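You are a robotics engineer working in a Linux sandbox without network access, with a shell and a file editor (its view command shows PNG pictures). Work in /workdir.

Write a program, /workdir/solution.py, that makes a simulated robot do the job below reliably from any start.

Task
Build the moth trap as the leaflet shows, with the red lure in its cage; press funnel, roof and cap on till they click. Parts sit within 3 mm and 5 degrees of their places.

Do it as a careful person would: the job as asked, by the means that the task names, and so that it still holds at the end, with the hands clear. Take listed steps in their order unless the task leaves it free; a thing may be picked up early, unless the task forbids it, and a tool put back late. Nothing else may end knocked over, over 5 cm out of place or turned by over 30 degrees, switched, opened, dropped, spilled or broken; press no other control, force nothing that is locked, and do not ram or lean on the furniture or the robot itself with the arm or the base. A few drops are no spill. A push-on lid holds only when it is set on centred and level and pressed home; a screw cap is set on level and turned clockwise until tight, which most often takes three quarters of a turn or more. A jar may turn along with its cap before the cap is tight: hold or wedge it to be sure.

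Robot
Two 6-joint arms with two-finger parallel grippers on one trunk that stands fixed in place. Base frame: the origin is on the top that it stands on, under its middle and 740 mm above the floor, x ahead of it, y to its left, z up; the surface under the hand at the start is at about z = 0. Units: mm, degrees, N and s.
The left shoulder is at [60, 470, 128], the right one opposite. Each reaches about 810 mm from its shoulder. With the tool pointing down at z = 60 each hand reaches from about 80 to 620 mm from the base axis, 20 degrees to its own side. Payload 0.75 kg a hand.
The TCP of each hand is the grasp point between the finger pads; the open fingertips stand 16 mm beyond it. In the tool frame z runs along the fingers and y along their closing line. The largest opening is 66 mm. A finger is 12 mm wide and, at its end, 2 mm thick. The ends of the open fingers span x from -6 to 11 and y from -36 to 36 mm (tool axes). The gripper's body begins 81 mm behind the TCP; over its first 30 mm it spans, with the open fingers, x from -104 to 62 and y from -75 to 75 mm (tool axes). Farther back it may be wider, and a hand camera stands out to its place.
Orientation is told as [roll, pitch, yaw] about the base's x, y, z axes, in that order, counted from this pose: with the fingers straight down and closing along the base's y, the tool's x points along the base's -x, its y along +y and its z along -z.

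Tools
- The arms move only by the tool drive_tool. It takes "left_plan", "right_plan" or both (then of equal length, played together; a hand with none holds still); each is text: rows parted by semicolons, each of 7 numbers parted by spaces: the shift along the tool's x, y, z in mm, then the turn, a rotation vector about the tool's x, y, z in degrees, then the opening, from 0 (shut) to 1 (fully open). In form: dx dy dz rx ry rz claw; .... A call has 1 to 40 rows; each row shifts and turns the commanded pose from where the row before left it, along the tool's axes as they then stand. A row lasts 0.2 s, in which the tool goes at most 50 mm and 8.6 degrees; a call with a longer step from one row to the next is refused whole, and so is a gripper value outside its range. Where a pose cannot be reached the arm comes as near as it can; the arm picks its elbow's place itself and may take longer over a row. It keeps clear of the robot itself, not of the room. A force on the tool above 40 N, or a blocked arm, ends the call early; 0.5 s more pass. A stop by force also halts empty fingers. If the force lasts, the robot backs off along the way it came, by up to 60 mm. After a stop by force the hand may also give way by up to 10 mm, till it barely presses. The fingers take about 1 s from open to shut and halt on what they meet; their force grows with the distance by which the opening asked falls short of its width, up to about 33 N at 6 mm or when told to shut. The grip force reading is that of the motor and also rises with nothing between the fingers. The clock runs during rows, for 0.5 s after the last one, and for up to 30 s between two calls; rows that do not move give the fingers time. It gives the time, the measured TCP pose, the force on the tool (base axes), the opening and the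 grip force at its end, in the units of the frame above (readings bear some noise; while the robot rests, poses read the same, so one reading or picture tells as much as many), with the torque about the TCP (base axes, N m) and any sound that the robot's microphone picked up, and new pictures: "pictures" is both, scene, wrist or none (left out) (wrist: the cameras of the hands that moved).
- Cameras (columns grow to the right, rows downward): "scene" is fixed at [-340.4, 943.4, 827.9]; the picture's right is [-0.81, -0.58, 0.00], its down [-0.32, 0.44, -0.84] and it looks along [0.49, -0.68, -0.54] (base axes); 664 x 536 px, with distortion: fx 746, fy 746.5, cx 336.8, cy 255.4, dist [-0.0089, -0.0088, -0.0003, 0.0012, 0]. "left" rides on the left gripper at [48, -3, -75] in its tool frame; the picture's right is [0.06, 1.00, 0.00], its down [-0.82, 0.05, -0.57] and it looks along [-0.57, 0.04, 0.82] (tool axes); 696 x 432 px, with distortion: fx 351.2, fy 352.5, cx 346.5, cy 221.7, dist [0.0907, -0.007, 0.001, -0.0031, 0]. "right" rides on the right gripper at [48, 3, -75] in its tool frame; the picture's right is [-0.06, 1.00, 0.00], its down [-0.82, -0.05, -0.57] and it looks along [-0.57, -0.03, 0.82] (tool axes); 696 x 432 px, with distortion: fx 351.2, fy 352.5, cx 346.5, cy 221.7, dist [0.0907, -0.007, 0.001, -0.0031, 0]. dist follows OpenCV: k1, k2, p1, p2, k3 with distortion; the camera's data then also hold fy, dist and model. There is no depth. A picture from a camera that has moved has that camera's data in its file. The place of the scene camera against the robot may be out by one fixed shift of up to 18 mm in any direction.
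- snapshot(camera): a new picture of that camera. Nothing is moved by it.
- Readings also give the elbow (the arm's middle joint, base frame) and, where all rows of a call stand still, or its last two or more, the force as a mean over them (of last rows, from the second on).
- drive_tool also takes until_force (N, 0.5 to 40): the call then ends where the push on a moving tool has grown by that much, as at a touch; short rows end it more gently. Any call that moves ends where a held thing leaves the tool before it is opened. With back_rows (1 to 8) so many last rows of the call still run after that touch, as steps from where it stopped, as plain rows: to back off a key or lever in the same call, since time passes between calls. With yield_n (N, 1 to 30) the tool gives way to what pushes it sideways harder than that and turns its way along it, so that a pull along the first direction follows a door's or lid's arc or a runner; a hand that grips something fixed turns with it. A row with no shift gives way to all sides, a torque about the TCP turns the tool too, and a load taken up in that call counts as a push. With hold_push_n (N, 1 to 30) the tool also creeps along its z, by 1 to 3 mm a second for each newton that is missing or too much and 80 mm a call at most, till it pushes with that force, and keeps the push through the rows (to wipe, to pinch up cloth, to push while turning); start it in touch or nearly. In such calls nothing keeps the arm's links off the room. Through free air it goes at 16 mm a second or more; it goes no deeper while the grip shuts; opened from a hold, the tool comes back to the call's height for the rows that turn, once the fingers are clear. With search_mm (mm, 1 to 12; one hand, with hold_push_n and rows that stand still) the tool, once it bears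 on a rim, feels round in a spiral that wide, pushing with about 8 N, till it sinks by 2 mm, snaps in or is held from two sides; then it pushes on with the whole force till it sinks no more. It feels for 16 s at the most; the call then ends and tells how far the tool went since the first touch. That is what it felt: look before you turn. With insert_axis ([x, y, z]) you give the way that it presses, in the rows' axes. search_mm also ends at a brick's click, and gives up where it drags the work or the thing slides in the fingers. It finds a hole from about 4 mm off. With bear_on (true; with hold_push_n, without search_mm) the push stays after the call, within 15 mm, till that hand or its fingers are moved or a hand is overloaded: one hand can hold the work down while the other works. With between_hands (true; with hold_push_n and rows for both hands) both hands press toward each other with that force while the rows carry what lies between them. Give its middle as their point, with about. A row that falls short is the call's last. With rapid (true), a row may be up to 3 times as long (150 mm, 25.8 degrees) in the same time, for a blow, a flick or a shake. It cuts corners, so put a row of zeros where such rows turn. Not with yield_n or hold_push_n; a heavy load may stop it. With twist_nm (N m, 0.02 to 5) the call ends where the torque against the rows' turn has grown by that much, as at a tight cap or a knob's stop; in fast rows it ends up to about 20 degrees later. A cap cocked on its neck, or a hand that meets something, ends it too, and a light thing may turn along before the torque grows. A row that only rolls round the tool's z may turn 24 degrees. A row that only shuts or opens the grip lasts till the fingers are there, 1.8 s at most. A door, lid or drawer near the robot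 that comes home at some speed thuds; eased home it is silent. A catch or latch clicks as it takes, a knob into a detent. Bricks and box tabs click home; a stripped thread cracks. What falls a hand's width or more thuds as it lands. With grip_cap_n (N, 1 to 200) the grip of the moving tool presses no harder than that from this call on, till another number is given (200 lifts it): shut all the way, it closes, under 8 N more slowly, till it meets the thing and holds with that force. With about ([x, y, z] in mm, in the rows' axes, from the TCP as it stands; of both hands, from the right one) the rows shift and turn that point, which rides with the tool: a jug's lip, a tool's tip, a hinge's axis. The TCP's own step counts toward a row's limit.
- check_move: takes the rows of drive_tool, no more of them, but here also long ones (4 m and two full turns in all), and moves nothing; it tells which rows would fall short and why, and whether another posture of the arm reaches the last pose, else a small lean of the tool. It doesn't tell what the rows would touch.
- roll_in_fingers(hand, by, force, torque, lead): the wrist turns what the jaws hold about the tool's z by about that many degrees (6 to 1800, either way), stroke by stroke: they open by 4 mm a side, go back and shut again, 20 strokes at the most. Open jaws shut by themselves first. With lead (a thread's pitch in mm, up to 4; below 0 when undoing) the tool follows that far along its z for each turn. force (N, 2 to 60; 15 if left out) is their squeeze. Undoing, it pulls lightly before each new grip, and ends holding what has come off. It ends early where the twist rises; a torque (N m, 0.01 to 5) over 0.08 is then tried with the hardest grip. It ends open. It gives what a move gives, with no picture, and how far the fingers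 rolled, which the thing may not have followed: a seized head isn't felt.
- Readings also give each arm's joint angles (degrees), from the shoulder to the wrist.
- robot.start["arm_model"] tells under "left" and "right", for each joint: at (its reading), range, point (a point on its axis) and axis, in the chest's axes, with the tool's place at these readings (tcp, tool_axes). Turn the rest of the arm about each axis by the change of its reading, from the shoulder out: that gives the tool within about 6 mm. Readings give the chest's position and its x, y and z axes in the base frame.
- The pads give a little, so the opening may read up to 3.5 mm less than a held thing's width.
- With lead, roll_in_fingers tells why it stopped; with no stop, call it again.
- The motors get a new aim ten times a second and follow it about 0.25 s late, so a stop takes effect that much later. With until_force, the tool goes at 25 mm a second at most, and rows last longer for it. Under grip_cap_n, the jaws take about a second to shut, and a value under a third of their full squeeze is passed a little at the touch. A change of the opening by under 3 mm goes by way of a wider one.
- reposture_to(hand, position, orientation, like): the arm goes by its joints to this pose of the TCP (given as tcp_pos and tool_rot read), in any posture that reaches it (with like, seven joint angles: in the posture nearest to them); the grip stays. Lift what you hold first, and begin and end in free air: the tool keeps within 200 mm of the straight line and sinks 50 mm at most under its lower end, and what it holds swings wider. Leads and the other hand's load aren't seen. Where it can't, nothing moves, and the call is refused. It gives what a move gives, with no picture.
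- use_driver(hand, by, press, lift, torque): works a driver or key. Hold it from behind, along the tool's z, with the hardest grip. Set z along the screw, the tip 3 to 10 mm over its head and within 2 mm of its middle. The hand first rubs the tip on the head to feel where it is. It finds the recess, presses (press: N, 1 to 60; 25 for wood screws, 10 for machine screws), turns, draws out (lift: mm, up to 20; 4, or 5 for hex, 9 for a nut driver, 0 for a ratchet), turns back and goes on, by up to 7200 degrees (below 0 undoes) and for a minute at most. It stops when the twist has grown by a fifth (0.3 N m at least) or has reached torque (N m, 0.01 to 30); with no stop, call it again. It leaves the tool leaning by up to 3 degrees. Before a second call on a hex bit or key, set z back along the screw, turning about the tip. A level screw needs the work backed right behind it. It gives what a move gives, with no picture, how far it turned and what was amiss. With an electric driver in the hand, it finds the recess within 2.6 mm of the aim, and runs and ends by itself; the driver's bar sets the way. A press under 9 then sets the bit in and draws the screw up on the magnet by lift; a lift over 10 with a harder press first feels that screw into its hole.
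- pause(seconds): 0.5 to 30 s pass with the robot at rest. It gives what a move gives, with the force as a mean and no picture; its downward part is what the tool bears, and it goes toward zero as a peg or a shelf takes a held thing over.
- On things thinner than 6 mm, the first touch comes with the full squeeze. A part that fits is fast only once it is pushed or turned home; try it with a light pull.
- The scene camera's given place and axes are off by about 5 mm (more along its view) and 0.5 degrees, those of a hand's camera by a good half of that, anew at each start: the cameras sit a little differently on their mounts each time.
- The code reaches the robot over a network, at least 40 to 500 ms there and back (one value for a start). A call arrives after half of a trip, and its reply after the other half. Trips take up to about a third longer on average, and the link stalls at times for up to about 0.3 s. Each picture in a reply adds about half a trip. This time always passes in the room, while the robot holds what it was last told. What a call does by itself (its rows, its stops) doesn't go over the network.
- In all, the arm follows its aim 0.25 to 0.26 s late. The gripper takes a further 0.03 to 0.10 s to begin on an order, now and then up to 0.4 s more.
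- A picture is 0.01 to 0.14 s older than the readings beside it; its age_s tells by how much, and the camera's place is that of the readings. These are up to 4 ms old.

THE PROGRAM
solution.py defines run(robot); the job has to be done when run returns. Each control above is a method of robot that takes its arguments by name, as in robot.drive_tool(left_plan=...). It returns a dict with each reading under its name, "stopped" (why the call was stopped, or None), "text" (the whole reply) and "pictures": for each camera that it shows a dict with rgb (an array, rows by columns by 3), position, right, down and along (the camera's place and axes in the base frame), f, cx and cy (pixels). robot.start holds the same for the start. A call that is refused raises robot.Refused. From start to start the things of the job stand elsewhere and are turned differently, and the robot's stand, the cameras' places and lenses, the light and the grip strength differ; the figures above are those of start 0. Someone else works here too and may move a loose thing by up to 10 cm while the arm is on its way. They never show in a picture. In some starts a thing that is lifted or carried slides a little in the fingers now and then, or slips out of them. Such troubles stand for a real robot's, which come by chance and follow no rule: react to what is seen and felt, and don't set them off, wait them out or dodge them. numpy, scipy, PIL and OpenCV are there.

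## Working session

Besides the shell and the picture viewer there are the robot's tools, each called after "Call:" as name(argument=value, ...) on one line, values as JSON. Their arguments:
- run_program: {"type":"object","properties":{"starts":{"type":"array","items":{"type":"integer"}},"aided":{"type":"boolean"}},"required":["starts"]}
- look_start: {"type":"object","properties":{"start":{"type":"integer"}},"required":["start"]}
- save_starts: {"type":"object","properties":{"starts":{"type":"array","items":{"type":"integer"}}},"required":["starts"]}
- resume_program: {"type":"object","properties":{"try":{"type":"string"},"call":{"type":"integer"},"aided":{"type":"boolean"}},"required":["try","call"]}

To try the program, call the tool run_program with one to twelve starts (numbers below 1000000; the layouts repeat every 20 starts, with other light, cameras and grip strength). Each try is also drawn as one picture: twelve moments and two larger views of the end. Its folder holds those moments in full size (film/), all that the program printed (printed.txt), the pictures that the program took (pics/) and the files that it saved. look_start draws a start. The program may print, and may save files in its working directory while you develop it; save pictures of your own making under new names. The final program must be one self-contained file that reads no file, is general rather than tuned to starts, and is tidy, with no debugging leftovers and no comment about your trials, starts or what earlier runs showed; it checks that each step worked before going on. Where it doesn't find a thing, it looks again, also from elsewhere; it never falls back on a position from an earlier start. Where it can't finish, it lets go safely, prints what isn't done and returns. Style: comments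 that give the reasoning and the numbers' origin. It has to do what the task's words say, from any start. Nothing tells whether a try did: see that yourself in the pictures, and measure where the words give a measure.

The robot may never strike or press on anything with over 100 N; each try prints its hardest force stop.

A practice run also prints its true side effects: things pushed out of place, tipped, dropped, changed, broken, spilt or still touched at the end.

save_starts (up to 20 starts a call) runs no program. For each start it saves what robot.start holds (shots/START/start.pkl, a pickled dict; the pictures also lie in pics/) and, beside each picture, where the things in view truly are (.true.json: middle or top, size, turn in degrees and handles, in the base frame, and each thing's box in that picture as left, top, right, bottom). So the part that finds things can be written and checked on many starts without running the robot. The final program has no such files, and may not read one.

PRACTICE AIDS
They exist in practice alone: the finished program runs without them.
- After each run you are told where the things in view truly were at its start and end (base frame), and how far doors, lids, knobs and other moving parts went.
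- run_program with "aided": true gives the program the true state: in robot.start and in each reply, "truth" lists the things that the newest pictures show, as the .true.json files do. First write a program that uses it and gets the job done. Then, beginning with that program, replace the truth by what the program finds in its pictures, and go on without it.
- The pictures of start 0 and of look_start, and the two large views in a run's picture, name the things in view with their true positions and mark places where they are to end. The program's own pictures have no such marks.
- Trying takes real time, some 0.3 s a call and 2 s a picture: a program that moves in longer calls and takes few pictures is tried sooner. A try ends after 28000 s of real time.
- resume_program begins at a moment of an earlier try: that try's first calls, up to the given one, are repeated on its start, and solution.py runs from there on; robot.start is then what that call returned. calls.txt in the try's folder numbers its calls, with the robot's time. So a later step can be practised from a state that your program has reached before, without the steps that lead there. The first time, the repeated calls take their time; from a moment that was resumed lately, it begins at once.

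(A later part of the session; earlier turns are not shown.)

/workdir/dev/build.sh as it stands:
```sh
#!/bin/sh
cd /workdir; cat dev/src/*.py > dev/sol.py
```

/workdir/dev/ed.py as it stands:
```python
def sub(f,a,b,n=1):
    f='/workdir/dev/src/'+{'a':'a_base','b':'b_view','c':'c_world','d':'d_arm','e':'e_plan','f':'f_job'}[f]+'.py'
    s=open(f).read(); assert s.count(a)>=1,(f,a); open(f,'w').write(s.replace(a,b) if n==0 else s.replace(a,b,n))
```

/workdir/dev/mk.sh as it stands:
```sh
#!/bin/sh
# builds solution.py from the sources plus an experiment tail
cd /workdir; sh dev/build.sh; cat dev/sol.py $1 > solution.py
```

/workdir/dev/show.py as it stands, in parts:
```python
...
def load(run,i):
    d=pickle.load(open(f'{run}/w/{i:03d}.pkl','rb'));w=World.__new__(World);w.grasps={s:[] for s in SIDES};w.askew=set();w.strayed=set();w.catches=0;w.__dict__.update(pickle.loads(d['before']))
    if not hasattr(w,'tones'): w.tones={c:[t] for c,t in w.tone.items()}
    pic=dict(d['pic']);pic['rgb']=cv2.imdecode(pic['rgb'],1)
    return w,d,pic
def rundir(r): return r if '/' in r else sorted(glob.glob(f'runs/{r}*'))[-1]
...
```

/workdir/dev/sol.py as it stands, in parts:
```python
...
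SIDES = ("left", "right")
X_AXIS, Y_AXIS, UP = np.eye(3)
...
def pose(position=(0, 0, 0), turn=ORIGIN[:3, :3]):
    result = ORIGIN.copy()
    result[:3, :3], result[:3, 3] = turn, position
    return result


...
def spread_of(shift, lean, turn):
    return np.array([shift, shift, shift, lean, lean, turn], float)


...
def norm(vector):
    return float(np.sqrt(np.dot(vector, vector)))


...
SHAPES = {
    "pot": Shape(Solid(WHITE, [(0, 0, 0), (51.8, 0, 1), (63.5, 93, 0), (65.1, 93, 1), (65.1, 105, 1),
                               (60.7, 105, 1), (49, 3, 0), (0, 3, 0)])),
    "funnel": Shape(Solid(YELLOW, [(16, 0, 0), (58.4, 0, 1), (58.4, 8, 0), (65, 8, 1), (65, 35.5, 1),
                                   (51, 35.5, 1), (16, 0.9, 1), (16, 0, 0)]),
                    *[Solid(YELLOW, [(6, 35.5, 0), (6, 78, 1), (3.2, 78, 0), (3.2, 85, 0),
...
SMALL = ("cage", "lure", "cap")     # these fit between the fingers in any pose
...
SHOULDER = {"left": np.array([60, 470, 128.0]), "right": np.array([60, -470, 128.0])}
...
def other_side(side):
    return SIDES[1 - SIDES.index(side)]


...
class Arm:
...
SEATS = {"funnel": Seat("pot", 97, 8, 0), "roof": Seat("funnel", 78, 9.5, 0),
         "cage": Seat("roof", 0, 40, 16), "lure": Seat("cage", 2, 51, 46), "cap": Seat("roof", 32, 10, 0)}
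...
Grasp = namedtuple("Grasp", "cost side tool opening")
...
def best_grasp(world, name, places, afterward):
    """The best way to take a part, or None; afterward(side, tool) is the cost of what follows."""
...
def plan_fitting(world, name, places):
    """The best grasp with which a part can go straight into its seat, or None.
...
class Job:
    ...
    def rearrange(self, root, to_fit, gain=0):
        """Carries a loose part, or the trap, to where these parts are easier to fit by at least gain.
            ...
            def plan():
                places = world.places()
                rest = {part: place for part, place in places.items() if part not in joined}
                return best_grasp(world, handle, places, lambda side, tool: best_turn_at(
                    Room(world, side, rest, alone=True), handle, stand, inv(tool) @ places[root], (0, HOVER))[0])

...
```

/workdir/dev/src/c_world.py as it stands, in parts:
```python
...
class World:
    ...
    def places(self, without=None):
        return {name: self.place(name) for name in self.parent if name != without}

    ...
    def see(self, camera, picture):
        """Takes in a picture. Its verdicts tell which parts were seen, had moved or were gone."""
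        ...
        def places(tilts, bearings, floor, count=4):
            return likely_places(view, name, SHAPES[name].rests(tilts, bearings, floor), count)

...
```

Call:
run_program(starts=[154,155,156,157,158,159,160,161,162,163], aided=true)

```text
start 154: the program ran to its end; ended at 723 s after 471 calls; force stops 0; side effects: none; picture: runs/069_start154/film.png
truly, at the start (base frame, mm): trap pot middle [213.0, -8.0, 53.0], turned -167.0 degrees; lure cage middle [207.0, 105.0, 27.0], turned -20.0 degrees; moth lure middle [430.0, 189.0, 11.0], turned -90.0 degrees; trap funnel middle [254.0, 293.0, 44.0], turned -69.0 degrees; trap roof middle [412.0, -234.0, 20.0], turned 135.0 degrees; trap cap middle [392.0, -77.0, 13.0], turned 143.0 degrees
truly, at the end (base frame, mm): trap pot middle [213.0, -10.0, 53.0], turned -168.0 degrees; lure cage middle [224.0, 90.0, 14.0], turned 29.0 degrees; moth lure middle [430.0, 189.0, 11.0], turned -90.0 degrees; trap funnel middle [213.0, -10.0, 141.0], turned -90.0 degrees; trap roof middle [213.0, -10.0, 195.0], turned -180.0 degrees; trap cap middle [392.0, -77.0, 13.0], turned 143.0 degrees; trap leaflet middle [559.0, 378.0, 133.0], turned -87.0 degrees
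[c431] Trouble: there is no way to bring the cage to its seat.
[c470] Trouble: there is no way to bring the cage to its seat.
[c471] Not done: cage, lure, cap not fitted.

start 155: the program ran to its end; ended at 628 s after 344 calls; force stops 0; side effects: none; picture: runs/069_start155/film.png
truly, at the start (base frame, mm): trap pot middle [190.0, 51.0, 53.0], turned 102.0 degrees; lure cage middle [376.0, 24.0, 27.0], turned 104.0 degrees; moth lure middle [211.0, 195.0, 11.0], turned -57.0 degrees; trap funnel middle [334.0, 350.0, 44.0], turned 50.0 degrees; trap roof middle [239.0, -159.0, 20.0], turned -127.0 degrees; trap cap middle [412.0, 92.0, 13.0], turned 134.0 degrees; trap leaflet middle [561.0, 327.0, 133.0], turned -89.0 degrees
truly, at the end (base frame, mm): trap pot middle [190.0, 51.0, 53.0], turned 101.0 degrees; trap funnel middle [190.0, 51.0, 141.0], turned -19.0 degrees; trap roof middle [190.0, 51.0, 195.0], turned -110.0 degrees; trap cap middle [190.0, 51.0, 220.0], turned 27.0 degrees; trap leaflet middle [561.0, 327.0, 133.0], turned -89.0 degrees
[c344] The trap is built.

start 156: the program ran to its end; ended at 928 s after 435 calls; force stops 0; side effects: none; picture: runs/069_start156/film.png
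truly, at the start (base frame, mm): trap pot middle [408.0, 75.0, 53.0], turned -97.0 degrees; lure cage middle [225.0, 118.0, 27.0], turned -87.0 degrees; moth lure middle [263.0, 52.0, 11.0], turned 91.0 degrees; trap funnel middle [300.0, 386.0, 44.0], turned 143.0 degrees; trap roof middle [302.0, -245.0, 20.0], turned -55.0 degrees; trap cap middle [472.0, -143.0, 13.0], turned -73.0 degrees; trap leaflet middle [650.0, 323.0, 133.0], turned -87.0 degrees
truly, at the end (base frame, mm): trap pot middle [419.0, 22.0, 53.0], turned -127.0 degrees; trap funnel middle [419.0, 22.0, 141.0], turned 94.0 degrees; trap roof middle [419.0, 22.0, 195.0], turned 4.0 degrees; trap cap middle [419.0, 22.0, 220.0], turned -101.0 degrees
[c435] The trap is built.

start 157: the program ran to its end; ended at 541 s after 280 calls; force stops 0; side effects: none; picture: runs/069_start157/film.png
truly, at the start (base frame, mm): trap pot middle [150.0, 60.0, 53.0], turned -176.0 degrees; lure cage middle [271.0, -23.0, 27.0], turned 166.0 degrees; moth lure middle [255.0, 254.0, 11.0], turned 102.0 degrees; trap funnel middle [139.0, 253.0, 44.0], turned 116.0 degrees; trap roof middle [41.0, -272.0, 20.0], turned -138.0 degrees; trap cap middle [241.0, -94.0, 13.0], turned 70.0 degrees; trap leaflet middle [395.0, 307.0, 133.0], turned -94.0 degrees
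truly, at the end (base frame, mm): trap pot middle [154.0, 64.0, 53.0], turned -177.0 degrees; trap funnel middle [154.0, 64.0, 141.0], turned 116.0 degrees; trap roof middle [154.0, 64.0, 195.0], turned -64.0 degrees; trap cap middle [154.0, 64.0, 220.0], turned 50.0 degrees; trap leaflet middle [395.0, 307.0, 133.0], turned -94.0 degrees
[c280] The trap is built.

start 158: the program ran to its end; ended at 525 s after 281 calls; force stops 0; side effects: none; picture: runs/069_start158/film.png
truly, at the start (base frame, mm): trap pot middle [286.0, 30.0, 53.0], turned 7.0 degrees; lure cage middle [96.0, 273.0, 27.0], turned -82.0 degrees; moth lure middle [126.0, 348.0, 11.0], turned 72.0 degrees; trap funnel middle [308.0, 298.0, 44.0], turned -150.0 degrees; trap roof middle [260.0, -232.0, 20.0], turned -40.0 degrees; trap cap middle [227.0, 158.0, 13.0], turned 31.0 degrees; trap leaflet middle [553.0, 322.0, 133.0], turned -91.0 degrees
truly, at the end (base frame, mm): trap pot middle [286.0, 28.0, 53.0], turned 6.0 degrees; lure cage middle [286.0, 28.0, 202.0], turned 47.0 degrees; trap funnel middle [286.0, 28.0, 141.0], turned 180.0 degrees; trap roof middle [286.0, 28.0, 195.0], turned 0.0 degrees; trap cap middle [286.0, 28.0, 220.0], turned 87.0 degrees; trap leaflet middle [553.0, 322.0, 133.0], turned -91.0 degrees
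[c281] The trap is built.

start 159: the program ran to its end; ended at 744 s after 377 calls; force stops 0; side effects: none; picture: runs/069_start159/film.png
truly, at the start (base frame, mm): trap pot middle [327.0, 105.0, 53.0], turned -1.0 degrees; lure cage middle [267.0, -13.0, 27.0], turned -159.0 degrees; moth lure middle [283.0, -61.0, 11.0], turned 58.0 degrees; trap funnel middle [342.0, 357.0, 44.0], turned 48.0 degrees; trap roof middle [500.0, -311.0, 20.0], turned -85.0 degrees; trap cap middle [183.0, -119.0, 13.0], turned -76.0 degrees; trap leaflet middle [600.0, 301.0, 133.0], turned -94.0 degrees
truly, at the end (base frame, mm): trap pot middle [332.0, 103.0, 53.0], turned 0.0 degrees; trap funnel middle [332.0, 103.0, 141.0], turned 7.0 degrees; trap roof middle [332.0, 103.0, 195.0], turned -83.0 degrees; trap cap middle [332.0, 103.0, 220.0], turned -26.0 degrees
[c377] The trap is built.

start 160: the program ran to its end; ended at 672 s after 336 calls; force stops 0; side effects: none; picture: runs/069_start160/film.png
truly, at the start (base frame, mm): trap pot middle [210.0, 71.0, 53.0], turned -122.0 degrees; lure cage middle [157.0, 288.0, 27.0], turned 98.0 degrees; moth lure middle [345.0, 164.0, 11.0], turned 8.0 degrees; trap funnel middle [290.0, 325.0, 44.0], turned 136.0 degrees; trap roof middle [273.0, -186.0, 20.0], turned 178.0 degrees; trap cap middle [348.0, 66.0, 13.0], turned -53.0 degrees; trap leaflet middle [559.0, 236.0, 133.0], turned -89.0 degrees
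truly, at the end (base frame, mm): trap pot middle [154.0, -22.0, 53.0], turned -122.0 degrees; trap funnel middle [154.0, -22.0, 141.0], turned 78.0 degrees; trap roof middle [154.0, -22.0, 195.0], turned 168.0 degrees; trap cap middle [154.0, -22.0, 220.0], turned -152.0 degrees
[c336] The trap is built.

start 161: the program ran to its end; ended at 1321 s after 419 calls; force stops 0; side effects: trap cage on the floor; picture: runs/069_start161/film.png
truly, at the start (base frame, mm): trap pot middle [518.0, -6.0, 53.0], turned -81.0 degrees; lure cage middle [225.0, 157.0, 27.0], turned -89.0 degrees; moth lure middle [323.0, 185.0, 11.0], turned -119.0 degrees; trap funnel middle [272.0, 343.0, 44.0], turned -162.0 degrees; trap roof middle [306.0, -197.0, 20.0], turned 4.0 degrees; trap cap middle [389.0, 133.0, 13.0], turned -95.0 degrees; trap leaflet middle [617.0, 421.0, 133.0], turned -90.0 degrees
truly, at the end (base frame, mm): trap pot middle [201.0, -8.0, 53.0], turned -55.0 degrees; lure cage middle [605.0, 1549.0, -726.0], turned -149.0 degrees; moth lure middle [323.0, 185.0, 11.0], turned -119.0 degrees; trap funnel middle [201.0, -8.0, 141.0], turned 153.0 degrees; trap roof middle [201.0, -8.0, 195.0], turned 63.0 degrees; trap cap middle [389.0, 133.0, 13.0], turned -95.0 degrees
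[c418] Giving up: the cage is nowhere to be seen.
[c419] Not done: cage, lure, cap not fitted.

start 162: the program ran to its end; ended at 753 s after 332 calls; force stops 0; side effects: none; picture: runs/069_start162/film.png
truly, at the start (base frame, mm): trap pot middle [421.0, 93.0, 53.0], turned 33.0 degrees; lure cage middle [413.0, -72.0, 27.0], turned -41.0 degrees; moth lure middle [296.0, 67.0, 11.0], turned 29.0 degrees; trap funnel middle [327.0, 374.0, 44.0], turned 115.0 degrees; trap roof middle [199.0, -170.0, 20.0], turned -24.0 degrees; trap cap middle [232.0, 114.0, 13.0], turned 112.0 degrees; trap leaflet middle [633.0, 366.0, 133.0], turned -92.0 degrees
truly, at the end (base frame, mm): trap pot middle [164.0, 1.0, 53.0], turned 16.0 degrees; trap funnel middle [164.0, 1.0, 141.0], turned 45.0 degrees; trap roof middle [164.0, 1.0, 195.0], turned -45.0 degrees; trap cap middle [164.0, 1.0, 220.0], turned 140.0 degrees
[c332] The trap is built.

start 163: the program ran to its end; ended at 545 s after 314 calls; force stops 0; side effects: none; picture: runs/069_start163/film.png
truly, at the start (base frame, mm): trap pot middle [103.0, 143.0, 53.0], turned -11.0 degrees; lure cage middle [377.0, 104.0, 27.0], turned 26.0 degrees; moth lure middle [351.0, -56.0, 11.0], turned -100.0 degrees; trap funnel middle [323.0, 358.0, 44.0], turned -77.0 degrees; trap roof middle [393.0, -280.0, 20.0], turned 132.0 degrees; trap cap middle [278.0, 2.0, 13.0], turned -3.0 degrees; trap leaflet middle [598.0, 362.0, 133.0], turned -92.0 degrees
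truly, at the end (base frame, mm): trap pot middle [103.0, 140.0, 53.0], turned -12.0 degrees; trap funnel middle [103.0, 140.0, 141.0], turned -135.0 degrees; trap roof middle [103.0, 140.0, 195.0], turned -135.0 degrees; trap cap middle [103.0, 140.0, 220.0], turned -42.0 degrees
[c288] The cap did not go in.
[c314] The trap is built.
```

```bash
cd /workdir; grep -c TOPPLED runs/069_*/log.txt; awk '/DROP cage/{f=1} f' runs/069_start154/log.txt | cut -c1-170 | head -90
```

```text
runs/069_start154/log.txt:0
runs/069_start155/log.txt:0
runs/069_start156/log.txt:0
runs/069_start157/log.txt:0
runs/069_start158/log.txt:0
runs/069_start159/log.txt:0
runs/069_start160/log.txt:0
runs/069_start161/log.txt:0
runs/069_start162/log.txt:0
runs/069_start163/log.txt:0
DROP cage 11 25 [205. 120. 281.] pot [214. -12.]
Trouble: the cage slipped out of the fingers.
  #40 c118 t237 left roof:s(1,-2,0)
STEP cage
  #41 c120 t241 scene pot:s(1,-2,-0) funnel:s(1,-2,-0) roof:s(1,-2,0) cap:s(1,-4,-0) cage:m(1,-2,0)
  #42 c122 t246 left pot:s(1,-2,-0) funnel:s(1,-2,-0) roof:s(1,-2,-0) cap:s(1,-4,-0) cage:s(1,-2,0) lure:s(2,-3,-0)
   plan cage None
   rearrange cage inf 0.2 [260. 200.  -0.] [0. 0. 1.]
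  #43 c124 t254 left pot:t(1,-2,-0) funnel:s(1,-2,-0) roof:s(1,-2,-0) cap:s(1,-4,-0) cage:s(1,-2,0)
   plan cage None
   rearrange cage inf 0.3 [200. 200.  -0.] [0. 0. 1.]
  #44 c126 t256 left pot:s(1,-2,-0) funnel:s(1,-2,-0) roof:s(1,-2,-0) cap:s(1,-4,-0) cage:s(1,-2,0)
   plan cage None
   rearrange cage inf 6.1 [278.6 181.4  11.2] [-0.7  0.7  0.1]
  #45 c128 t258 left pot:t(1,-2,-0) funnel:s(1,-2,-0) roof:s(1,-2,-0) cap:s(1,-4,-0) cage:s(1,-2,0)
   plan cage None
   rearrange cage inf 6.2 [218.6 181.4  11.2] [-0.7  0.7  0.1]
  #46 c130 t260 left pot:s(1,-2,-0) funnel:s(1,-2,-0) roof:s(1,-2,-0) cap:s(1,-4,-0) cage:s(1,-2,0)
   plan cage None
   rearrange cage inf 6.5 [260.  173.6  11.2] [0.  1.  0.1]
  #47 c132 t262 left pot:s(1,-2,-0) funnel:s(1,-2,-0) roof:s(1,-2,0) cap:s(1,-4,-0) cage:s(1,-2,0) lure:s(2,-3,-0)
   plan cage None
   rearrange cage inf 6.5 [286.4 200.   11.2] [-1.   0.   0.1]
  #48 c134 t264 left pot:t(1,-2,-0) funnel:s(1,-2,-0) roof:s(1,-2,0) cap:s(1,-4,-0) cage:s(1,-2,0)
   plan cage None
   rearrange cage inf 6.5 [200.  173.6  11.2] [0.  1.  0.1]
  #49 c136 t266 left pot:t(1,-2,-0) funnel:s(1,-2,-0) roof:s(1,-2,0) cap:s(1,-4,-0) cage:s(1,-3,0)
   plan cage None
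   rearrange cage inf 6.5 [226.4 200.   11.2] [-1.   0.   0.1]
  #50 c138 t268 left pot:s(1,-3,-0) funnel:s(1,-2,-0) roof:s(1,-2,0) cap:s(1,-4,-0) cage:s(1,-3,0) lure:s(2,-3,-0)
   plan cage None
   rearrange cage inf 6.6 [181.4 181.4  11.2] [0.7 0.7 0.1]
  #51 c140 t270 left pot:s(1,-3,-0) funnel:s(1,-2,-0) roof:s(1,-2,0) cap:s(1,-4,-0) cage:s(1,-3,0)
   plan cage None
   rearrange cage inf 6.6 [241.4 181.4  11.2] [0.7 0.7 0.1]
  #52 c142 t272 left pot:s(1,-3,-0) funnel:s(1,-2,-0) roof:s(1,-2,0) cap:s(1,-4,-0) cage:s(1,-3,0)
   plan cage None
   rearrange cage inf 6.8 [173.6 200.   11.2] [1.  0.  0.1]
  #53 c144 t274 left pot:s(1,-3,-0) funnel:s(1,-2,-0) roof:s(1,-2,0) cap:s(1,-4,-0) cage:s(1,-3,0)
   plan cage None
   rearrange cage inf 6.9 [233.6 200.   11.2] [1.  0.  0.1]
  #54 c146 t276 left pot:s(1,-3,-0) funnel:s(1,-2,-0) roof:s(1,-2,0) cap:s(1,-4,-0) cage:s(1,-3,0) lure:t(2,-3,-0)
   plan cage None
   rearrange cage inf 7.0 [241.4 218.6  11.2] [ 0.7 -0.7  0.1]
  #55 c148 t279 left pot:s(1,-3,-0) funnel:s(1,-2,-0) roof:s(1,-2,0) cap:s(1,-4,-0) cage:s(1,-3,0)
   plan cage None
   rearrange cage inf 7.3 [200.  226.4  11.2] [-0.  -1.   0.1]
  #56 c150 t281 left pot:s(1,-3,-0) funnel:s(1,-2,-0) roof:s(1,-2,0) cap:s(1,-4,-0) cage:s(1,-3,0)
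   plan cage None
   rearrange cage inf 7.5 [260.  226.4  11.2] [-0.  -1.   0.1]
  #57 c152 t283 left pot:t(1,-3,-0) funnel:s(1,-2,-0) roof:s(1,-2,0) cap:s(1,-4,-0) cage:s(1,-3,0)
   plan cage None
   rearrange cage inf 7.6 [218.6 218.6  11.2] [-0.7 -0.7  0.1]
  #58 c154 t285 left pot:t(1,-3,-0) funnel:s(1,-2,-0) roof:s(1,-2,0) cap:s(1,-4,-0) cage:s(1,-3,0)
   plan cage None
   rearrange cage inf 8.1 [181.4 218.6  11.2] [ 0.7 -0.7  0.1]
  #59 c156 t287 left pot:s(1,-3,-0) funnel:s(1,-2,-0) roof:s(1,-2,0) cap:s(1,-4,-0) cage:s(1,-3,0)
   plan cage None
   rearrange cage inf 8.7 [278.6 218.6  11.2] [-0.7 -0.7  0.1]
  #60 c158 t289 left pot:s(1,-3,-0) funnel:s(1,-2,-0) roof:s(1,-2,0) cap:s(1,-4,-0) cage:s(1,-3,0) lure:t(3,-3,-0)
   plan cage None
Trouble: there is no way to bring the cage to its seat.
STEP cage
  #61 c161 t300 left pot:s(1,-3,-0) funnel:s(1,-2,-0) cap:s(1,-4,-0) cage:s(1,-3,0)
   plan cage None
   rearrange cage inf 0.2 [260. 200.  -0.] [0. 0. 1.]
  #62 c163 t308 left pot:t(1,-3,-0) funnel:s(1,-2,-0) roof:s(1,-2,0) cap:s(1,-4,-0) cage:s(1,-3,0)
   plan cage None
   rearrange cage inf 0.3 [200. 200.  -0.] [0. 0. 1.]
  #63 c165 t310 left pot:t(1,-3,-0) funnel:s(1,-2,-0) roof:s(1,-2,0) cap:s(1,-4,-0) cage:s(1,-3,0)
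   plan cage None
   rearrange cage inf 6.1 [278.6 181.4  11.2] [-0.7  0.7  0.1]
  #64 c167 t312 left pot:t(1,-3,-0) funnel:s(1,-2,-0) roof:s(1,-2,0) cap:s(1,-4,-0) cage:s(1,-3,0)
   plan cage None
   rearrange cage inf 6.2 [218.6 181.4  11.2] [-0.7  0.7  0.1]
  #65 c169 t314 left pot:s(1,-3,-0) funnel:s(1,-2,-0) roof:s(1,-2,0) cap:s(1,-4,-0) cage:s(1,-3,0) lure:s(3,-3,-0)
   plan cage None
   rearrange cage inf 6.5 [260.  173.6  11.2] [0.  1.  0.1]
  #66 c171 t316 left pot:t(1,-3,-0) funnel:s(1,-2,-0) roof:s(1,-2,0) cap:s(1,-4,-0) cage:s(1,-3,0)
   plan cage None
   rearrange cage inf 6.5 [286.4 200.   11.2] [-1.   0.   0.1]
  #67 c173 t318 left pot:s(1,-3,-0) funnel:s(1,-2,-0) roof:s(1,-2,0) cap:s(1,-4,-0) cage:s(1,-3,0)
   plan cage None
   rearrange cage inf 6.5 [200.  173.6  11.2] [0.  1.  0.1]
  #68 c175 t320 left pot:s(1,-3,-0) funnel:s(1,-2,-0) roof:s(1,-2,0) cap:s(1,-4,-0) cage:s(1,-3,0) lure:s(3,-3,-0)
   plan cage None
   rearrange cage inf 6.5 [226.4 200.   11.2] [-1.   0.   0.1]
  #69 c177 t322 left pot:t(1,-3,-0) funnel:s(1,-2,-0) roof:s(1,-2,0) cap:s(1,-4,-0) cage:s(1,-3,0)
   plan cage None
   rearrange cage inf 6.6 [181.4 181.4  11.2] [0.7 0.7 0.1]
```

```bash
cd /workdir/dev; python - <<'EOF'
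from ed import sub
sub('e','''def cost_of_rest(world, names, places):''','''def can_grip(world, name, places):
    return best_grasp(world, name, places, lambda side, tool: 0) is not None


def cost_of_rest(world, names, places):''')
sub('e','''        if grasp is None:
            return np.inf
        places[name] = places[SEATS[name].base] @ pose(SEATS[name].height * UP)
        # Near the end of its reach of 810 mm, the other hand gets no close view of the seat.
        total += grasp.cost + max(norm(places[name][:3, 3] - SHOULDER[other_side(grasp.side)]) - 760, 0) / 40
''','''        if grasp is None and not can_grip(world, name, places):
            return np.inf
        places[name] = places[SEATS[name].base] @ pose(SEATS[name].height * UP)
        if grasp is None:       # putting it down to take it anew counts as twice the worst grasp
            total += 2 * WORST_GRASP
        else:                   # near the end of its reach of 810 mm, the other hand gets no close view of the seat
            total += grasp.cost + max(norm(places[name][:3, 3] - SHOULDER[other_side(grasp.side)]) - 760, 0) / 40
''')
sub('e','''Grasp = namedtuple("Grasp", "cost side tool opening")
''','''Grasp = namedtuple("Grasp", "cost side tool opening")
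WORST_GRASP = 20    # the cost of a wrist that is far turned both at the table and at the seat
''')
sub('e','''Grasp(20, None, None, 0)''','''Grasp(WORST_GRASP, None, None, 0)''')
sub('f','''        now, options = cost_of_rest(world, to_fit, places), []
        if now < gain + 2:
            return False
''','''        # The trap is carried by its topmost part that is fast.
        handle = [part for part in SHAPES if part == root
                  or part in joined and part not in (*SMALL, *self.to_fit)][-1]
        now, options = cost_of_rest(world, to_fit, places), []
        if now < gain + 2 or not can_grip(world, handle, places):
            return False
''')
sub('f','''            options.append((cost_of_rest(world, to_fit, {**places, **after}), stand))
        # The trap is carried by its topmost part that is fast.
        handle = [part for part in SHAPES if part == root
                  or part in joined and part not in (*SMALL, *self.to_fit)][-1]
''','''            options.append((cost_of_rest(world, to_fit, {**places, **after}), stand))
''')
EOF
cd /workdir; sh dev/mk.sh dev/xdrop3.py; cat > dev/t47.py <<'EOF'
from show import *
import time
w,d,pic=load(rundir('069_start154'),43);w.see(d['camera'],pic)
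j=Job.__new__(Job);j.world=w;j.arms={s:Arm(None,w,s) for s in SIDES};j.to_fit=['cage','lure','cap']
def take(name,plan):
    g=plan();print('take',name,g and (g.cost,g.side));return g and j.arms[g.side]
def put(arm,stands):
    s=next(stands);w.put(R,None,s,spread_of(1,1,1))
j.take=take;j.put_down=put
for k in range(3):
    g=plan_fitting(w,'cage',w.places());print('fit',g and g.cost)
    if g: break
    for R in ('cage','pot','cap','lure'):
        t=time.time();r=j.rearrange(R,['cage']);print(R,r,round(time.time()-t,1))
        if r: break
EOF
python dev/t47.py
```

```text
fit None
cage False 0.2
   rearrange roof inf 40 [220. -80.  -0.] [0. 0. 1.]
take roof (0.3528552265463955, 'right')
pot True 1.2
fit None
   rearrange cage 40 2.6 [260. 200.  -0.] [0. 0. 1.]
take cage None
   rearrange cage 40 2.6 [200. 200.  -0.] [0. 0. 1.]
take cage None
   rearrange cage 40 6.1 [278.64 181.36  11.23] [-0.7  0.7  0.1]
take cage (7.602596578888279, 'left')
cage True 7.0
fit 6.069732778120988
```

```bash
cd /workdir; for s in 155 156 157 158 159 160 161 162 163; do echo "== $s"; grep -v -E "^ |^STEP|slipped|None thud" runs/069_start$s/log.txt | cut -c1-120; grep -E "plan|rearrange" runs/069_start$s/log.txt | awk '{printf "%s%s%s ", substr($1,1,1), ":"$2, ($3=="None"?"-":"")}'; echo; done
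```

```text
== 155
! c31 t56 stopped in row 9 (left hand): the held thing left the tool None left [335.3, 396.7, 197.5] 0.1
DROP cage 11 26 [390.  35. 277.] pot [192.  53.]
DROP lure 22 24 [194.  59. 288.] pot [192.  53.]
DROP cap 20 25 [235.  53. 273.] pot [192.  53.]
The trap is built.
p:funnel p:funnel p:funnel p:roof p:cage p:cage p:lure p:lure p:cap p:cap- r:cap p:cap p:cap p:cap 
== 156
DROP cage 23 27 [185. -48. 292.] pot [183. -60.]
! c236 t485 stopped in row 8 (right hand): the held thing left the tool None right [139.0, 36.9, 158.5] 0.0
DROP lure 15 25 [316.  31. 286.] pot [420.  19.]
DROP cap 21 25 [420.  -2. 274.] pot [420.  19.]
! c385 t817 stopped in row 1 (right hand): the held thing left the tool None right [480.1, -156.1, 60.7] 0.0
The trap is built.
r:pot p:pot p:funnel p:roof p:cage p:cage- r:cage p:cage- r:cage p:cage- r:cage p:cage- r:cage p:cage- r:cage p:cage- r:cage p:cage- r:cage p:cage- r:cage p:cage- r:cage p:cage- r:cage p:cage- r:cage p:cage- r:cage p:cage- r:cage p:cage- r:cage p:cage- r:cage p:cage- r:cage p:cage- r:cage p:cage- r:cage p:cage- r:roof p:roof p:cage p:cage p:lure p:lure p:cap p:cap p:cap 
== 157
DROP cage 20 31 [217.  30. 344.] pot [159.  63.]
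DROP lure 11 23 [252. 191. 235.] pot [159.  64.]
DROP cap 15 26 [233. -42. 281.] pot [159.  64.]
The trap is built.
p:funnel p:roof p:cage p:cage p:lure p:lure p:cap p:cap 
== 158
DROP cage 17 31 [204. 157. 265.] pot [287.  26.]
DROP lure 25 73 [152. 261. 295.] pot [287.  25.]
DROP cap 14 26 [246. 125. 276.] pot [287.  25.]
The trap is built.
p:funnel p:roof p:cage p:cage p:lure p:lure p:cap p:cap 
== 159
! c32 t64 stopped in row 14 (left hand): the held thing left the tool thud left [370.7, 333.8, 203.6] 0.0
DROP cage 12 25 [277.   4. 283.] pot [331. 101.]
DROP lure 25 28 [330.  99. 291.] pot [332. 101.]
DROP cap 17 37 [227. -78. 286.] pot [332. 101.]
The trap is built.
p:funnel p:funnel p:roof p:cage p:cage- r:cage p:cage p:cage p:lure p:lure p:cap p:cap p:cap- r:cap p:cap p:cap 
== 160
DROP cage 18 29 [211. 114. 275.] pot [160. -21.]
DROP lure 18 25 [228.  12. 268.] pot [161. -21.]
DROP cap 24 25 [159. -20. 274.] pot [160. -22.]
The trap is built.
r:pot p:pot p:funnel p:roof p:cage p:cage p:lure p:lure p:cap p:cap p:cap 
== 161
DROP cage 19 26 [214.  44. 295.] pot [199.  -5.]
Giving up: the cage is nowhere to be seen.
Not done: cage, lure, cap not fitted.
r:pot p:pot p:funnel p:roof p:cage 
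== 162
! c32 t76 stopped in row 10 (left hand): the held thing left the tool None left [312.8, 28.9, 205.4] 0.3
DROP cage 9 26 [409. -69. 275.] pot [162.   2.]
DROP lure 25 36 [201.  13. 356.] pot [162.   1.]
DROP cap 31 34 [162.   3. 292.] pot [161.   1.]
The trap is built.
r:pot p:pot r:pot p:pot p:funnel p:roof p:cage p:cage p:lure p:lure p:cap p:cap 
== 163
DROP cage 21 28 [165. 111. 294.] pot [104. 141.]
DROP lure 27 30 [108. 140. 294.] pot [105. 139.]
DROP cap 17 30 [202.  36. 288.] pot [105. 139.]
The cap did not go in.
The trap is built.
p:funnel p:roof p:cage p:cage p:lure p:lure p:cap p:cap 
```

Call:
run_program(starts=[154,164,165,166,167,168,169,170,171,172,173], aided=true)

```text
start 154: the program ran to its end; ended at 1840 s after 608 calls; force stops 0; side effects: trap cap on the floor; picture: runs/070_start154/film.png
truly, at the start (base frame, mm): trap pot middle [213.0, -8.0, 53.0], turned -167.0 degrees; lure cage middle [207.0, 105.0, 27.0], turned -20.0 degrees; moth lure middle [430.0, 189.0, 11.0], turned -90.0 degrees; trap funnel middle [254.0, 293.0, 44.0], turned -69.0 degrees; trap roof middle [412.0, -234.0, 20.0], turned 135.0 degrees; trap cap middle [392.0, -77.0, 13.0], turned 143.0 degrees
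truly, at the end (base frame, mm): trap pot middle [221.0, -97.0, 53.0], turned -166.0 degrees; lure cage middle [221.0, -97.0, 202.0], turned -54.0 degrees; trap funnel middle [221.0, -97.0, 141.0], turned -91.0 degrees; trap roof middle [221.0, -97.0, 195.0], turned 179.0 degrees; trap leaflet middle [559.0, 378.0, 133.0], turned -87.0 degrees
[c607] Giving up: the cap is nowhere to be seen.
[c608] Not done: cap not fitted.

start 164: the program ran to its end; ended at 693 s after 398 calls; force stops 0; side effects: none; picture: runs/070_start164/film.png
truly, at the start (base frame, mm): trap pot middle [159.0, 134.0, 53.0], turned 8.0 degrees; lure cage middle [221.0, -49.0, 27.0], turned -54.0 degrees; moth lure middle [376.0, 37.0, 11.0], turned -32.0 degrees; trap funnel middle [237.0, 340.0, 44.0], turned 120.0 degrees; trap roof middle [309.0, -203.0, 20.0], turned 144.0 degrees; trap cap middle [309.0, 171.0, 13.0], turned -166.0 degrees; trap leaflet middle [551.0, 349.0, 133.0], turned -88.0 degrees
truly, at the end (base frame, mm): trap pot middle [158.0, 137.0, 53.0], turned 9.0 degrees; lure cage middle [158.0, 136.0, 202.0], turned -67.0 degrees; trap funnel middle [158.0, 137.0, 141.0], turned 91.0 degrees; trap roof middle [158.0, 137.0, 195.0], turned -179.0 degrees; trap cap middle [158.0, 137.0, 220.0], turned -81.0 degrees; trap leaflet middle [551.0, 349.0, 133.0], turned -88.0 degrees
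[c333] Trouble: the cap can't be brought to its seat as it is held.
[c398] The trap is built.

start 165: the program ran to its end; ended at 664 s after 306 calls; force stops 0; side effects: none; picture: runs/070_start165/film.png
truly, at the start (base frame, mm): trap pot middle [194.0, 127.0, 53.0], turned 70.0 degrees; lure cage middle [432.0, -29.0, 27.0], turned -79.0 degrees; moth lure middle [314.0, 143.0, 11.0], turned 113.0 degrees; trap funnel middle [258.0, 355.0, 44.0], turned 166.0 degrees; trap roof middle [321.0, -245.0, 20.0], turned 94.0 degrees; trap cap middle [73.0, -84.0, 13.0], turned 130.0 degrees; trap leaflet middle [513.0, 324.0, 133.0], turned -96.0 degrees
truly, at the end (base frame, mm): trap pot middle [259.0, -4.0, 53.0], turned 70.0 degrees; lure cage middle [312.0, -114.0, 14.0], turned 96.0 degrees; trap funnel middle [259.0, -4.0, 141.0], turned 127.0 degrees; trap roof middle [259.0, -4.0, 195.0], turned 127.0 degrees; trap cap middle [73.0, -84.0, 13.0], turned 130.0 degrees; trap leaflet middle [513.0, 324.0, 133.0], turned -96.0 degrees
[c285] Trouble: there is no good view of the cage.
[c305] Trouble: there is no good view of the cage.
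[c306] Not done: cage, lure, cap not fitted.

start 166: the program ran to its end; ended at 315 s after 172 calls; force stops 0; side effects: none; picture: runs/070_start166/film.png
truly, at the start (base frame, mm): trap pot middle [349.0, 143.0, 53.0], turned -110.0 degrees; lure cage middle [198.0, 143.0, 27.0], turned 45.0 degrees; moth lure middle [16.0, 117.0, 11.0], turned 51.0 degrees; trap funnel middle [272.0, 391.0, 44.0], turned 127.0 degrees; trap roof middle [259.0, -247.0, 20.0], turned -27.0 degrees; trap cap middle [205.0, -32.0, 13.0], turned -6.0 degrees; trap leaflet middle [567.0, 374.0, 133.0], turned -90.0 degrees
truly, at the end (base frame, mm): trap pot middle [351.0, 145.0, 53.0], turned -111.0 degrees; lure cage middle [350.0, 146.0, 203.0], turned 70.0 degrees; moth lure middle [16.0, 117.0, 11.0], turned 51.0 degrees; trap funnel middle [351.0, 145.0, 142.0], turned 91.0 degrees; trap roof middle [351.0, 145.0, 197.0], turned 1.0 degrees; trap cap middle [205.0, -32.0, 13.0], turned -6.0 degrees; trap leaflet middle [567.0, 374.0, 133.0], turned -90.0 degrees
[c167] ! c167 t300 None pop right [332.2, 142.5, 237.0] 29.1
[c172] Not done: cage, lure, cap not fitted.
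[c172] Not done: a catch has opened and does not take again.

start 167: the program ran to its end; ended at 719 s after 370 calls; force stops 0; side effects: none; picture: runs/070_start167/film.png
truly, at the start (base frame, mm): trap pot middle [345.0, 126.0, 53.0], turned 100.0 degrees; lure cage middle [281.0, -82.0, 27.0], turned -41.0 degrees; moth lure middle [173.0, 120.0, 11.0], turned -80.0 degrees; trap funnel middle [376.0, 349.0, 44.0], turned -114.0 degrees; trap roof middle [428.0, -105.0, 20.0], turned -129.0 degrees; trap cap middle [490.0, 113.0, 13.0], turned 178.0 degrees; trap leaflet middle [624.0, 420.0, 133.0], turned -88.0 degrees
truly, at the end (base frame, mm): trap pot middle [345.0, 126.0, 53.0], turned 99.0 degrees; trap funnel middle [345.0, 126.0, 141.0], turned -147.0 degrees; trap roof middle [345.0, 126.0, 195.0], turned -147.0 degrees; trap cap middle [345.0, 126.0, 220.0], turned -153.0 degrees
[c370] The trap is built.

start 168: the program ran to its end; ended at 597 s after 327 calls; force stops 0; side effects: none; picture: runs/070_start168/film.png
truly, at the start (base frame, mm): trap pot middle [157.0, 47.0, 53.0], turned 106.0 degrees; lure cage middle [111.0, -193.0, 27.0], turned 136.0 degrees; moth lure middle [386.0, 92.0, 11.0], turned -18.0 degrees; trap funnel middle [219.0, 245.0, 44.0], turned -69.0 degrees; trap roof middle [303.0, -225.0, 20.0], turned -103.0 degrees; trap cap middle [286.0, 21.0, 13.0], turned 99.0 degrees; trap leaflet middle [546.0, 188.0, 133.0], turned -86.0 degrees
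truly, at the end (base frame, mm): trap pot middle [157.0, 44.0, 53.0], turned 105.0 degrees; trap funnel middle [157.0, 44.0, 141.0], turned -106.0 degrees; trap roof middle [157.0, 44.0, 195.0], turned -16.0 degrees; trap cap middle [157.0, 44.0, 220.0], turned 61.0 degrees
[c327] The trap is built.

start 169: the program ran to its end; ended at 569 s after 297 calls; force stops 0; side effects: none; picture: runs/070_start169/film.png
truly, at the start (base frame, mm): trap pot middle [405.0, 82.0, 53.0], turned -109.0 degrees; lure cage middle [175.0, -187.0, 27.0], turned 36.0 degrees; moth lure middle [272.0, 33.0, 11.0], turned -96.0 degrees; trap funnel middle [296.0, 339.0, 44.0], turned 2.0 degrees; trap roof middle [466.0, -220.0, 20.0], turned -77.0 degrees; trap cap middle [379.0, -47.0, 13.0], turned 101.0 degrees; trap leaflet middle [609.0, 317.0, 133.0], turned -88.0 degrees
truly, at the end (base frame, mm): trap pot middle [162.0, 19.0, 53.0], turned -152.0 degrees; trap funnel middle [162.0, 19.0, 141.0], turned -38.0 degrees; trap roof middle [162.0, 19.0, 195.0], turned -38.0 degrees; trap cap middle [162.0, 19.0, 220.0], turned 76.0 degrees
[c297] The trap is built.

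start 170: the program ran to its end; ended at 696 s after 356 calls; force stops 0; side effects: none; picture: runs/070_start170/film.png
truly, at the start (base frame, mm): trap pot middle [193.0, 132.0, 53.0], turned 84.0 degrees; lure cage middle [143.0, 7.0, 27.0], turned -148.0 degrees; moth lure middle [151.0, 232.0, 11.0], turned 0.0 degrees; trap funnel middle [3.0, 261.0, 44.0], turned -100.0 degrees; trap roof middle [125.0, -169.0, 20.0], turned -124.0 degrees; trap cap middle [316.0, 92.0, 13.0], turned -30.0 degrees; trap leaflet middle [453.0, 400.0, 133.0], turned -88.0 degrees
truly, at the end (base frame, mm): trap pot middle [349.0, -72.0, 53.0], turned 45.0 degrees; trap funnel middle [349.0, -72.0, 141.0], turned -5.0 degrees; trap roof middle [349.0, -72.0, 195.0], turned 175.0 degrees; trap cap middle [349.0, -72.0, 220.0], turned -32.0 degrees; trap leaflet middle [453.0, 400.0, 133.0], turned -88.0 degrees
[c356] The trap is built.

start 171: the program ran to its end; ended at 566 s after 240 calls; force stops 0; side effects: none; picture: runs/070_start171/film.png
truly, at the start (base frame, mm): trap pot middle [204.0, 45.0, 53.0], turned 180.0 degrees; lure cage middle [287.0, -85.0, 27.0], turned -91.0 degrees; moth lure middle [162.0, 188.0, 11.0], turned -169.0 degrees; trap funnel middle [175.0, 284.0, 44.0], turned 85.0 degrees; trap roof middle [161.0, -214.0, 20.0], turned -166.0 degrees; trap cap middle [403.0, 11.0, 13.0], turned -79.0 degrees; trap leaflet middle [551.0, 287.0, 133.0], turned -93.0 degrees
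truly, at the end (base frame, mm): trap pot middle [204.0, 49.0, 53.0], turned 179.0 degrees; lure cage middle [204.0, 49.0, 202.0], turned 32.0 degrees; moth lure middle [109.0, -32.0, 7.0], turned -75.0 degrees; trap funnel middle [204.0, 49.0, 141.0], turned 70.0 degrees; trap roof middle [204.0, 49.0, 195.0], turned 160.0 degrees; trap cap middle [403.0, 11.0, 13.0], turned -79.0 degrees; trap leaflet middle [551.0, 287.0, 133.0], turned -93.0 degrees
[c236] Trouble: there is no way to bring the lure to its seat.
[c239] Trouble: there is no way to bring the lure to its seat.
[c240] Not done: lure, cap not fitted.

start 172: the program ran to its end; ended at 610 s after 327 calls; force stops 0; side effects: none; picture: runs/070_start172/film.png
truly, at the start (base frame, mm): trap pot middle [368.0, 396.0, 53.0], turned -60.0 degrees; lure cage middle [265.0, 201.0, 27.0], turned 148.0 degrees; moth lure middle [275.0, -13.0, 11.0], turned 49.0 degrees; trap funnel middle [81.0, 248.0, 44.0], turned 109.0 degrees; trap roof middle [484.0, -55.0, 20.0], turned 123.0 degrees; trap cap middle [180.0, 106.0, 13.0], turned 174.0 degrees; trap leaflet middle [600.0, 392.0, 133.0], turned -91.0 degrees
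truly, at the end (base frame, mm): trap pot middle [160.0, -29.0, 53.0], turned -114.0 degrees; trap funnel middle [160.0, -29.0, 141.0], turned 120.0 degrees; trap roof middle [160.0, -29.0, 195.0], turned 120.0 degrees; trap cap middle [160.0, -29.0, 220.0], turned 30.0 degrees
[c327] The trap is built.

start 173: the program ran to its end; ended at 629 s after 293 calls; force stops 0; side effects: none; picture: runs/070_start173/film.png
truly, at the start (base frame, mm): trap pot middle [318.0, -2.0, 53.0], turned 59.0 degrees; lure cage middle [133.0, 53.0, 27.0], turned -138.0 degrees; moth lure middle [109.0, -44.0, 11.0], turned 82.0 degrees; trap funnel middle [-53.0, 182.0, 44.0], turned 8.0 degrees; trap roof middle [38.0, -181.0, 20.0], turned -118.0 degrees; trap cap middle [225.0, -242.0, 13.0], turned 33.0 degrees; trap leaflet middle [329.0, 378.0, 133.0], turned -93.0 degrees
truly, at the end (base frame, mm): trap pot middle [316.0, 0.0, 53.0], turned 59.0 degrees; trap funnel middle [316.0, 0.0, 141.0], turned 45.0 degrees; trap roof middle [316.0, 0.0, 195.0], turned -135.0 degrees; trap cap middle [316.0, 0.0, 220.0], turned 25.0 degrees; trap leaflet middle [329.0, 378.0, 133.0], turned -93.0 degrees
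[c293] The trap is built.
```

```bash
cd /workdir; for s in 165; do echo == $s; awk '/DROP cage/{f=1} f' runs/070_start$s/log.txt | cut -c1-150 | head -40; done; echo == 166;  awk '/DROP cage/{f=1} f' runs/070_start166/log.txt | cut -c1-150 | head -75; echo == 171; awk '/DROP lure/{f=1} f' runs/070_start171/log.txt | cut -c1-150 | head -16
```

```text
== 165
DROP cage 9 24 [449. -33. 249.] pot [262.  -2.]
Trouble: the cage slipped out of the fingers.
  #51 c145 t296 right lure:s(2,3,-0)
STEP cage
  #52 c147 t304 scene pot:s(3,2,-0) funnel:s(3,2,-0) roof:s(3,2,0) cap:s(3,1,-0) cage:m
  #53 c149 t308 left pot:s(2,2,-0) cage:g lure:s(2,3,-0)
  #54 c151 t312 scene pot:s(2,2,-0) funnel:s(3,2,-0) roof:s(3,2,0) cap:s(3,1,-0) cage:m
  #55 c153 t316 left cage:g
  #56 c155 t321 scene pot:s(3,2,-0) funnel:s(3,2,-0) roof:s(3,2,0) cap:s(3,1,-0) cage:s
  #57 c157 t324 left pot:t(3,2,-0) funnel:s(3,2,-0) cap:s(3,1,-0) cage:g lure:s(2,3,-0)
   TOPPLED cage 84.00001386594062
  #58 c159 t328 scene pot:s(3,1,-0) funnel:s(3,2,-0) roof:s(3,2,0) cap:s(3,1,-0) cage:m
  #59 c161 t334 left cage:g lure:s(2,3,-0)
  #60 c163 t340 scene pot:s(3,1,-0) funnel:s(3,2,-0) roof:s(3,2,0) cap:s(3,1,-0) cage:s
  #61 c165 t345 left pot:s(3,1,-0) funnel:s(3,1,-0) cap:s(3,0,-0) cage:g
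Trouble: there is no good view of the cage.
STEP cage
  #62 c167 t350 scene pot:s(3,1,-0) funnel:s(3,1,-0) roof:s(3,2,0) cap:s(3,0,-0) cage:s
  #63 c169 t354 left pot:s(3,1,-0) cage:g lure:s(2,3,-0)
  #64 c171 t358 scene pot:s(3,1,-0) funnel:s(3,1,-0) roof:s(3,2,0) cap:s(3,1,-0) cage:s
  #65 c173 t362 left cage:g
  #66 c175 t366 scene pot:s(3,1,-0) funnel:s(3,1,-0) roof:s(3,2,0) cap:s(3,1,-0) cage:s
  #67 c177 t370 left pot:s(3,1,-0) funnel:s(3,1,-0) cage:g lure:s(2,3,-0)
  #68 c179 t373 scene pot:s(3,1,-0) funnel:s(3,2,-0) roof:s(3,2,0) cap:s(3,1,-0) cage:s
  #69 c181 t379 left cage:g lure:s(2,3,-0)
  #70 c183 t384 scene pot:s(3,1,-0) funnel:s(3,1,-0) roof:s(3,2,0) cap:s(3,1,-0) cage:s
  #71 c185 t389 left pot:s(3,1,-0) funnel:s(3,1,-0) cap:s(3,1,-0) cage:g
Trouble: there is no good view of the cage.
STEP cage
  #72 c187 t394 scene pot:s(3,1,-0) funnel:s(3,1,-0) roof:s(3,1,0) cap:s(3,1,-0) cage:s
  #73 c189 t398 left pot:s(3,1,-0) cage:g lure:s(2,3,-0)
  #74 c191 t402 scene pot:s(3,1,-0) funnel:s(3,1,-0) roof:s(3,1,0) cap:s(3,1,-0) cage:s
  #75 c193 t406 left cage:g
  #76 c195 t410 scene pot:s(3,1,-0) funnel:s(3,1,-0) roof:s(3,2,0) cap:s(3,1,-0) cage:s
  #77 c197 t414 left pot:s(3,1,-0) funnel:s(3,1,-0) cage:g lure:s(2,3,-0)
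  #78 c199 t418 scene pot:s(3,1,-0) funnel:s(3,1,-0) roof:s(3,1,0) cap:s(3,1,-0) cage:s
  #79 c201 t423 left cage:g lure:s(2,3,-0)
  #80 c203 t429 scene pot:s(3,0,-0) funnel:s(3,1,-0) roof:s(3,1,0) cap:s(3,1,-0) cage:s
  #81 c205 t434 left pot:s(3,0,-0) funnel:s(3,1,-0) cap:s(3,0,-0) cage:g
Trouble: there is no good view of the cage.
== 166
DROP cage 16 27 [249. 134. 280.] pot [345. 145.]
Trouble: the cage slipped out of the fingers.
  #37 c116 t206 left roof:s(-5,-1,-0)
STEP cage
  #38 c118 t210 scene funnel:s(-4,-1,-0) roof:s(-4,-1,-0) cap:s(-4,-2,-0) cage:g(84,97,13)
  #39 c120 t214 left pot:s(-4,-1,-0) funnel:s(-4,-1,-0) roof:s(-4,-1,-0) cap:s(-4,-2,-0) cage:m(-3,-1,0)
  #40 c122 t218 left pot:s(-4,-1,-0) cap:s(-4,-2,-0) cage:s(-4,-1,0)
   plan cage (np.float64(7.3), 'right', 10, 84, 66.0)
  #41 c125 t229 right cage:s(-5,-2,0)
   settle 3 [ 0.7  1.3  5.   0.8 -0.1 -0.1] -2.2
  #42 c130 t234 right cap:s(-4,-2,-0) cage:s(-4,-1,0)
   settle 2 [-0.6 -0.1 -0.4 -0.  -0.  -0.4] 1.0
  #43 c134 t238 right cap:s(-4,-2,-0) cage:s(-4,-1,0)
   settle 1 [-0.  -0.9  0.9 -0.2 -0.2  0. ] -1.6
   grip True [ 0.   0.9 -0.9  0.2  0.2 -0. ] -1.6
  #44 c140 t245 right cage:s(-4,-2,-0)
  #45 c143 t257 right cage:s(-4,2,2)
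  #46 c145 t261 left roof:s(-4,0,-0) cage:s(-4,0,1)
  #47 c147 t268 left roof:s(-4,-0,-0) cap:s(-4,-2,-0) cage:s(-3,-0,1)
   doubt 0.41 [ 48.2   1.4   6.5  10.1 -91.8  -7.5]
Trouble: the right arm was stopped (out of reach).
  #48 c149 t270 right cage:s(-4,-1,1)
Trouble: there is no place to put the cage down.
  #49 c151 t274 right cage:s(-3,0,1)
Trouble: there is no place to put the cage down.
  #50 c152 t274 right cage:s(-3,1,1)
Trouble: there is no place to put the cage down.
  #51 c153 t274 right cage:s(-3,1,-0)
Trouble: there is no place to put the cage down.
  #52 c154 t274 right cage:s(-3,1,-0)
Trouble: there is no place to put the cage down.
  #53 c155 t274 right cage:s(-3,1,-0)
Trouble: there is no place to put the cage down.
  #54 c156 t274 right cage:s(-3,1,-0)
Trouble: there is no place to put the cage down.
  #55 c157 t274 right cage:s(-3,1,-1)
Trouble: there is no place to put the cage down.
  #56 c158 t274 right cage:s(-3,1,-1)
Trouble: there is no place to put the cage down.
  #57 c159 t274 right cage:s(-3,1,-1)
Trouble: there is no place to put the cage down.
  #58 c160 t274 right cage:s(-3,1,-1)
Trouble: there is no place to put the cage down.
! c167 t300 None pop right [332.2, 142.5, 237.0] 29.1
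Not done: cage, lure, cap not fitted.
Not done: a catch has opened and does not take again.
  leaflet [560.1 367.3   0. ] -85.66666666666667
  end: 59 pictures, 378 s real, 31 s cpu
== 171
DROP lure 19 28 [165. 123. 292.] pot [206.  52.]
Trouble: the lure slipped out of the fingers.
  #73 c214 t469 left roof:s(2,3,-0) cap:s(3,4,-0) cage:s(2,3,-1)
STEP lure
  #74 c216 t474 scene pot:s(2,3,-0) funnel:s(2,3,-0) roof:s(2,3,-0) cap:s(3,4,-0) cage:s(2,3,-0) lure:m(1,2,-1)
  #75 c218 t479 right pot:s(2,3,-0) funnel:s(1,3,-0) lure:s(1,2,-1)
   plan lure None
Trouble: there is no way to bring the lure to its seat.
STEP lure
  #76 c221 t491 right pot:s(2,3,-0) funnel:s(1,3,-0) lure:s(1,2,-1)
   plan lure None
Trouble: there is no way to bring the lure to its seat.
STEP lure
  #77 c224 t502 right pot:s(2,3,-0) funnel:s(1,3,-0) lure:s(1,2,-1)
   plan lure None
Trouble: there is no way to bring the lure to its seat.
```

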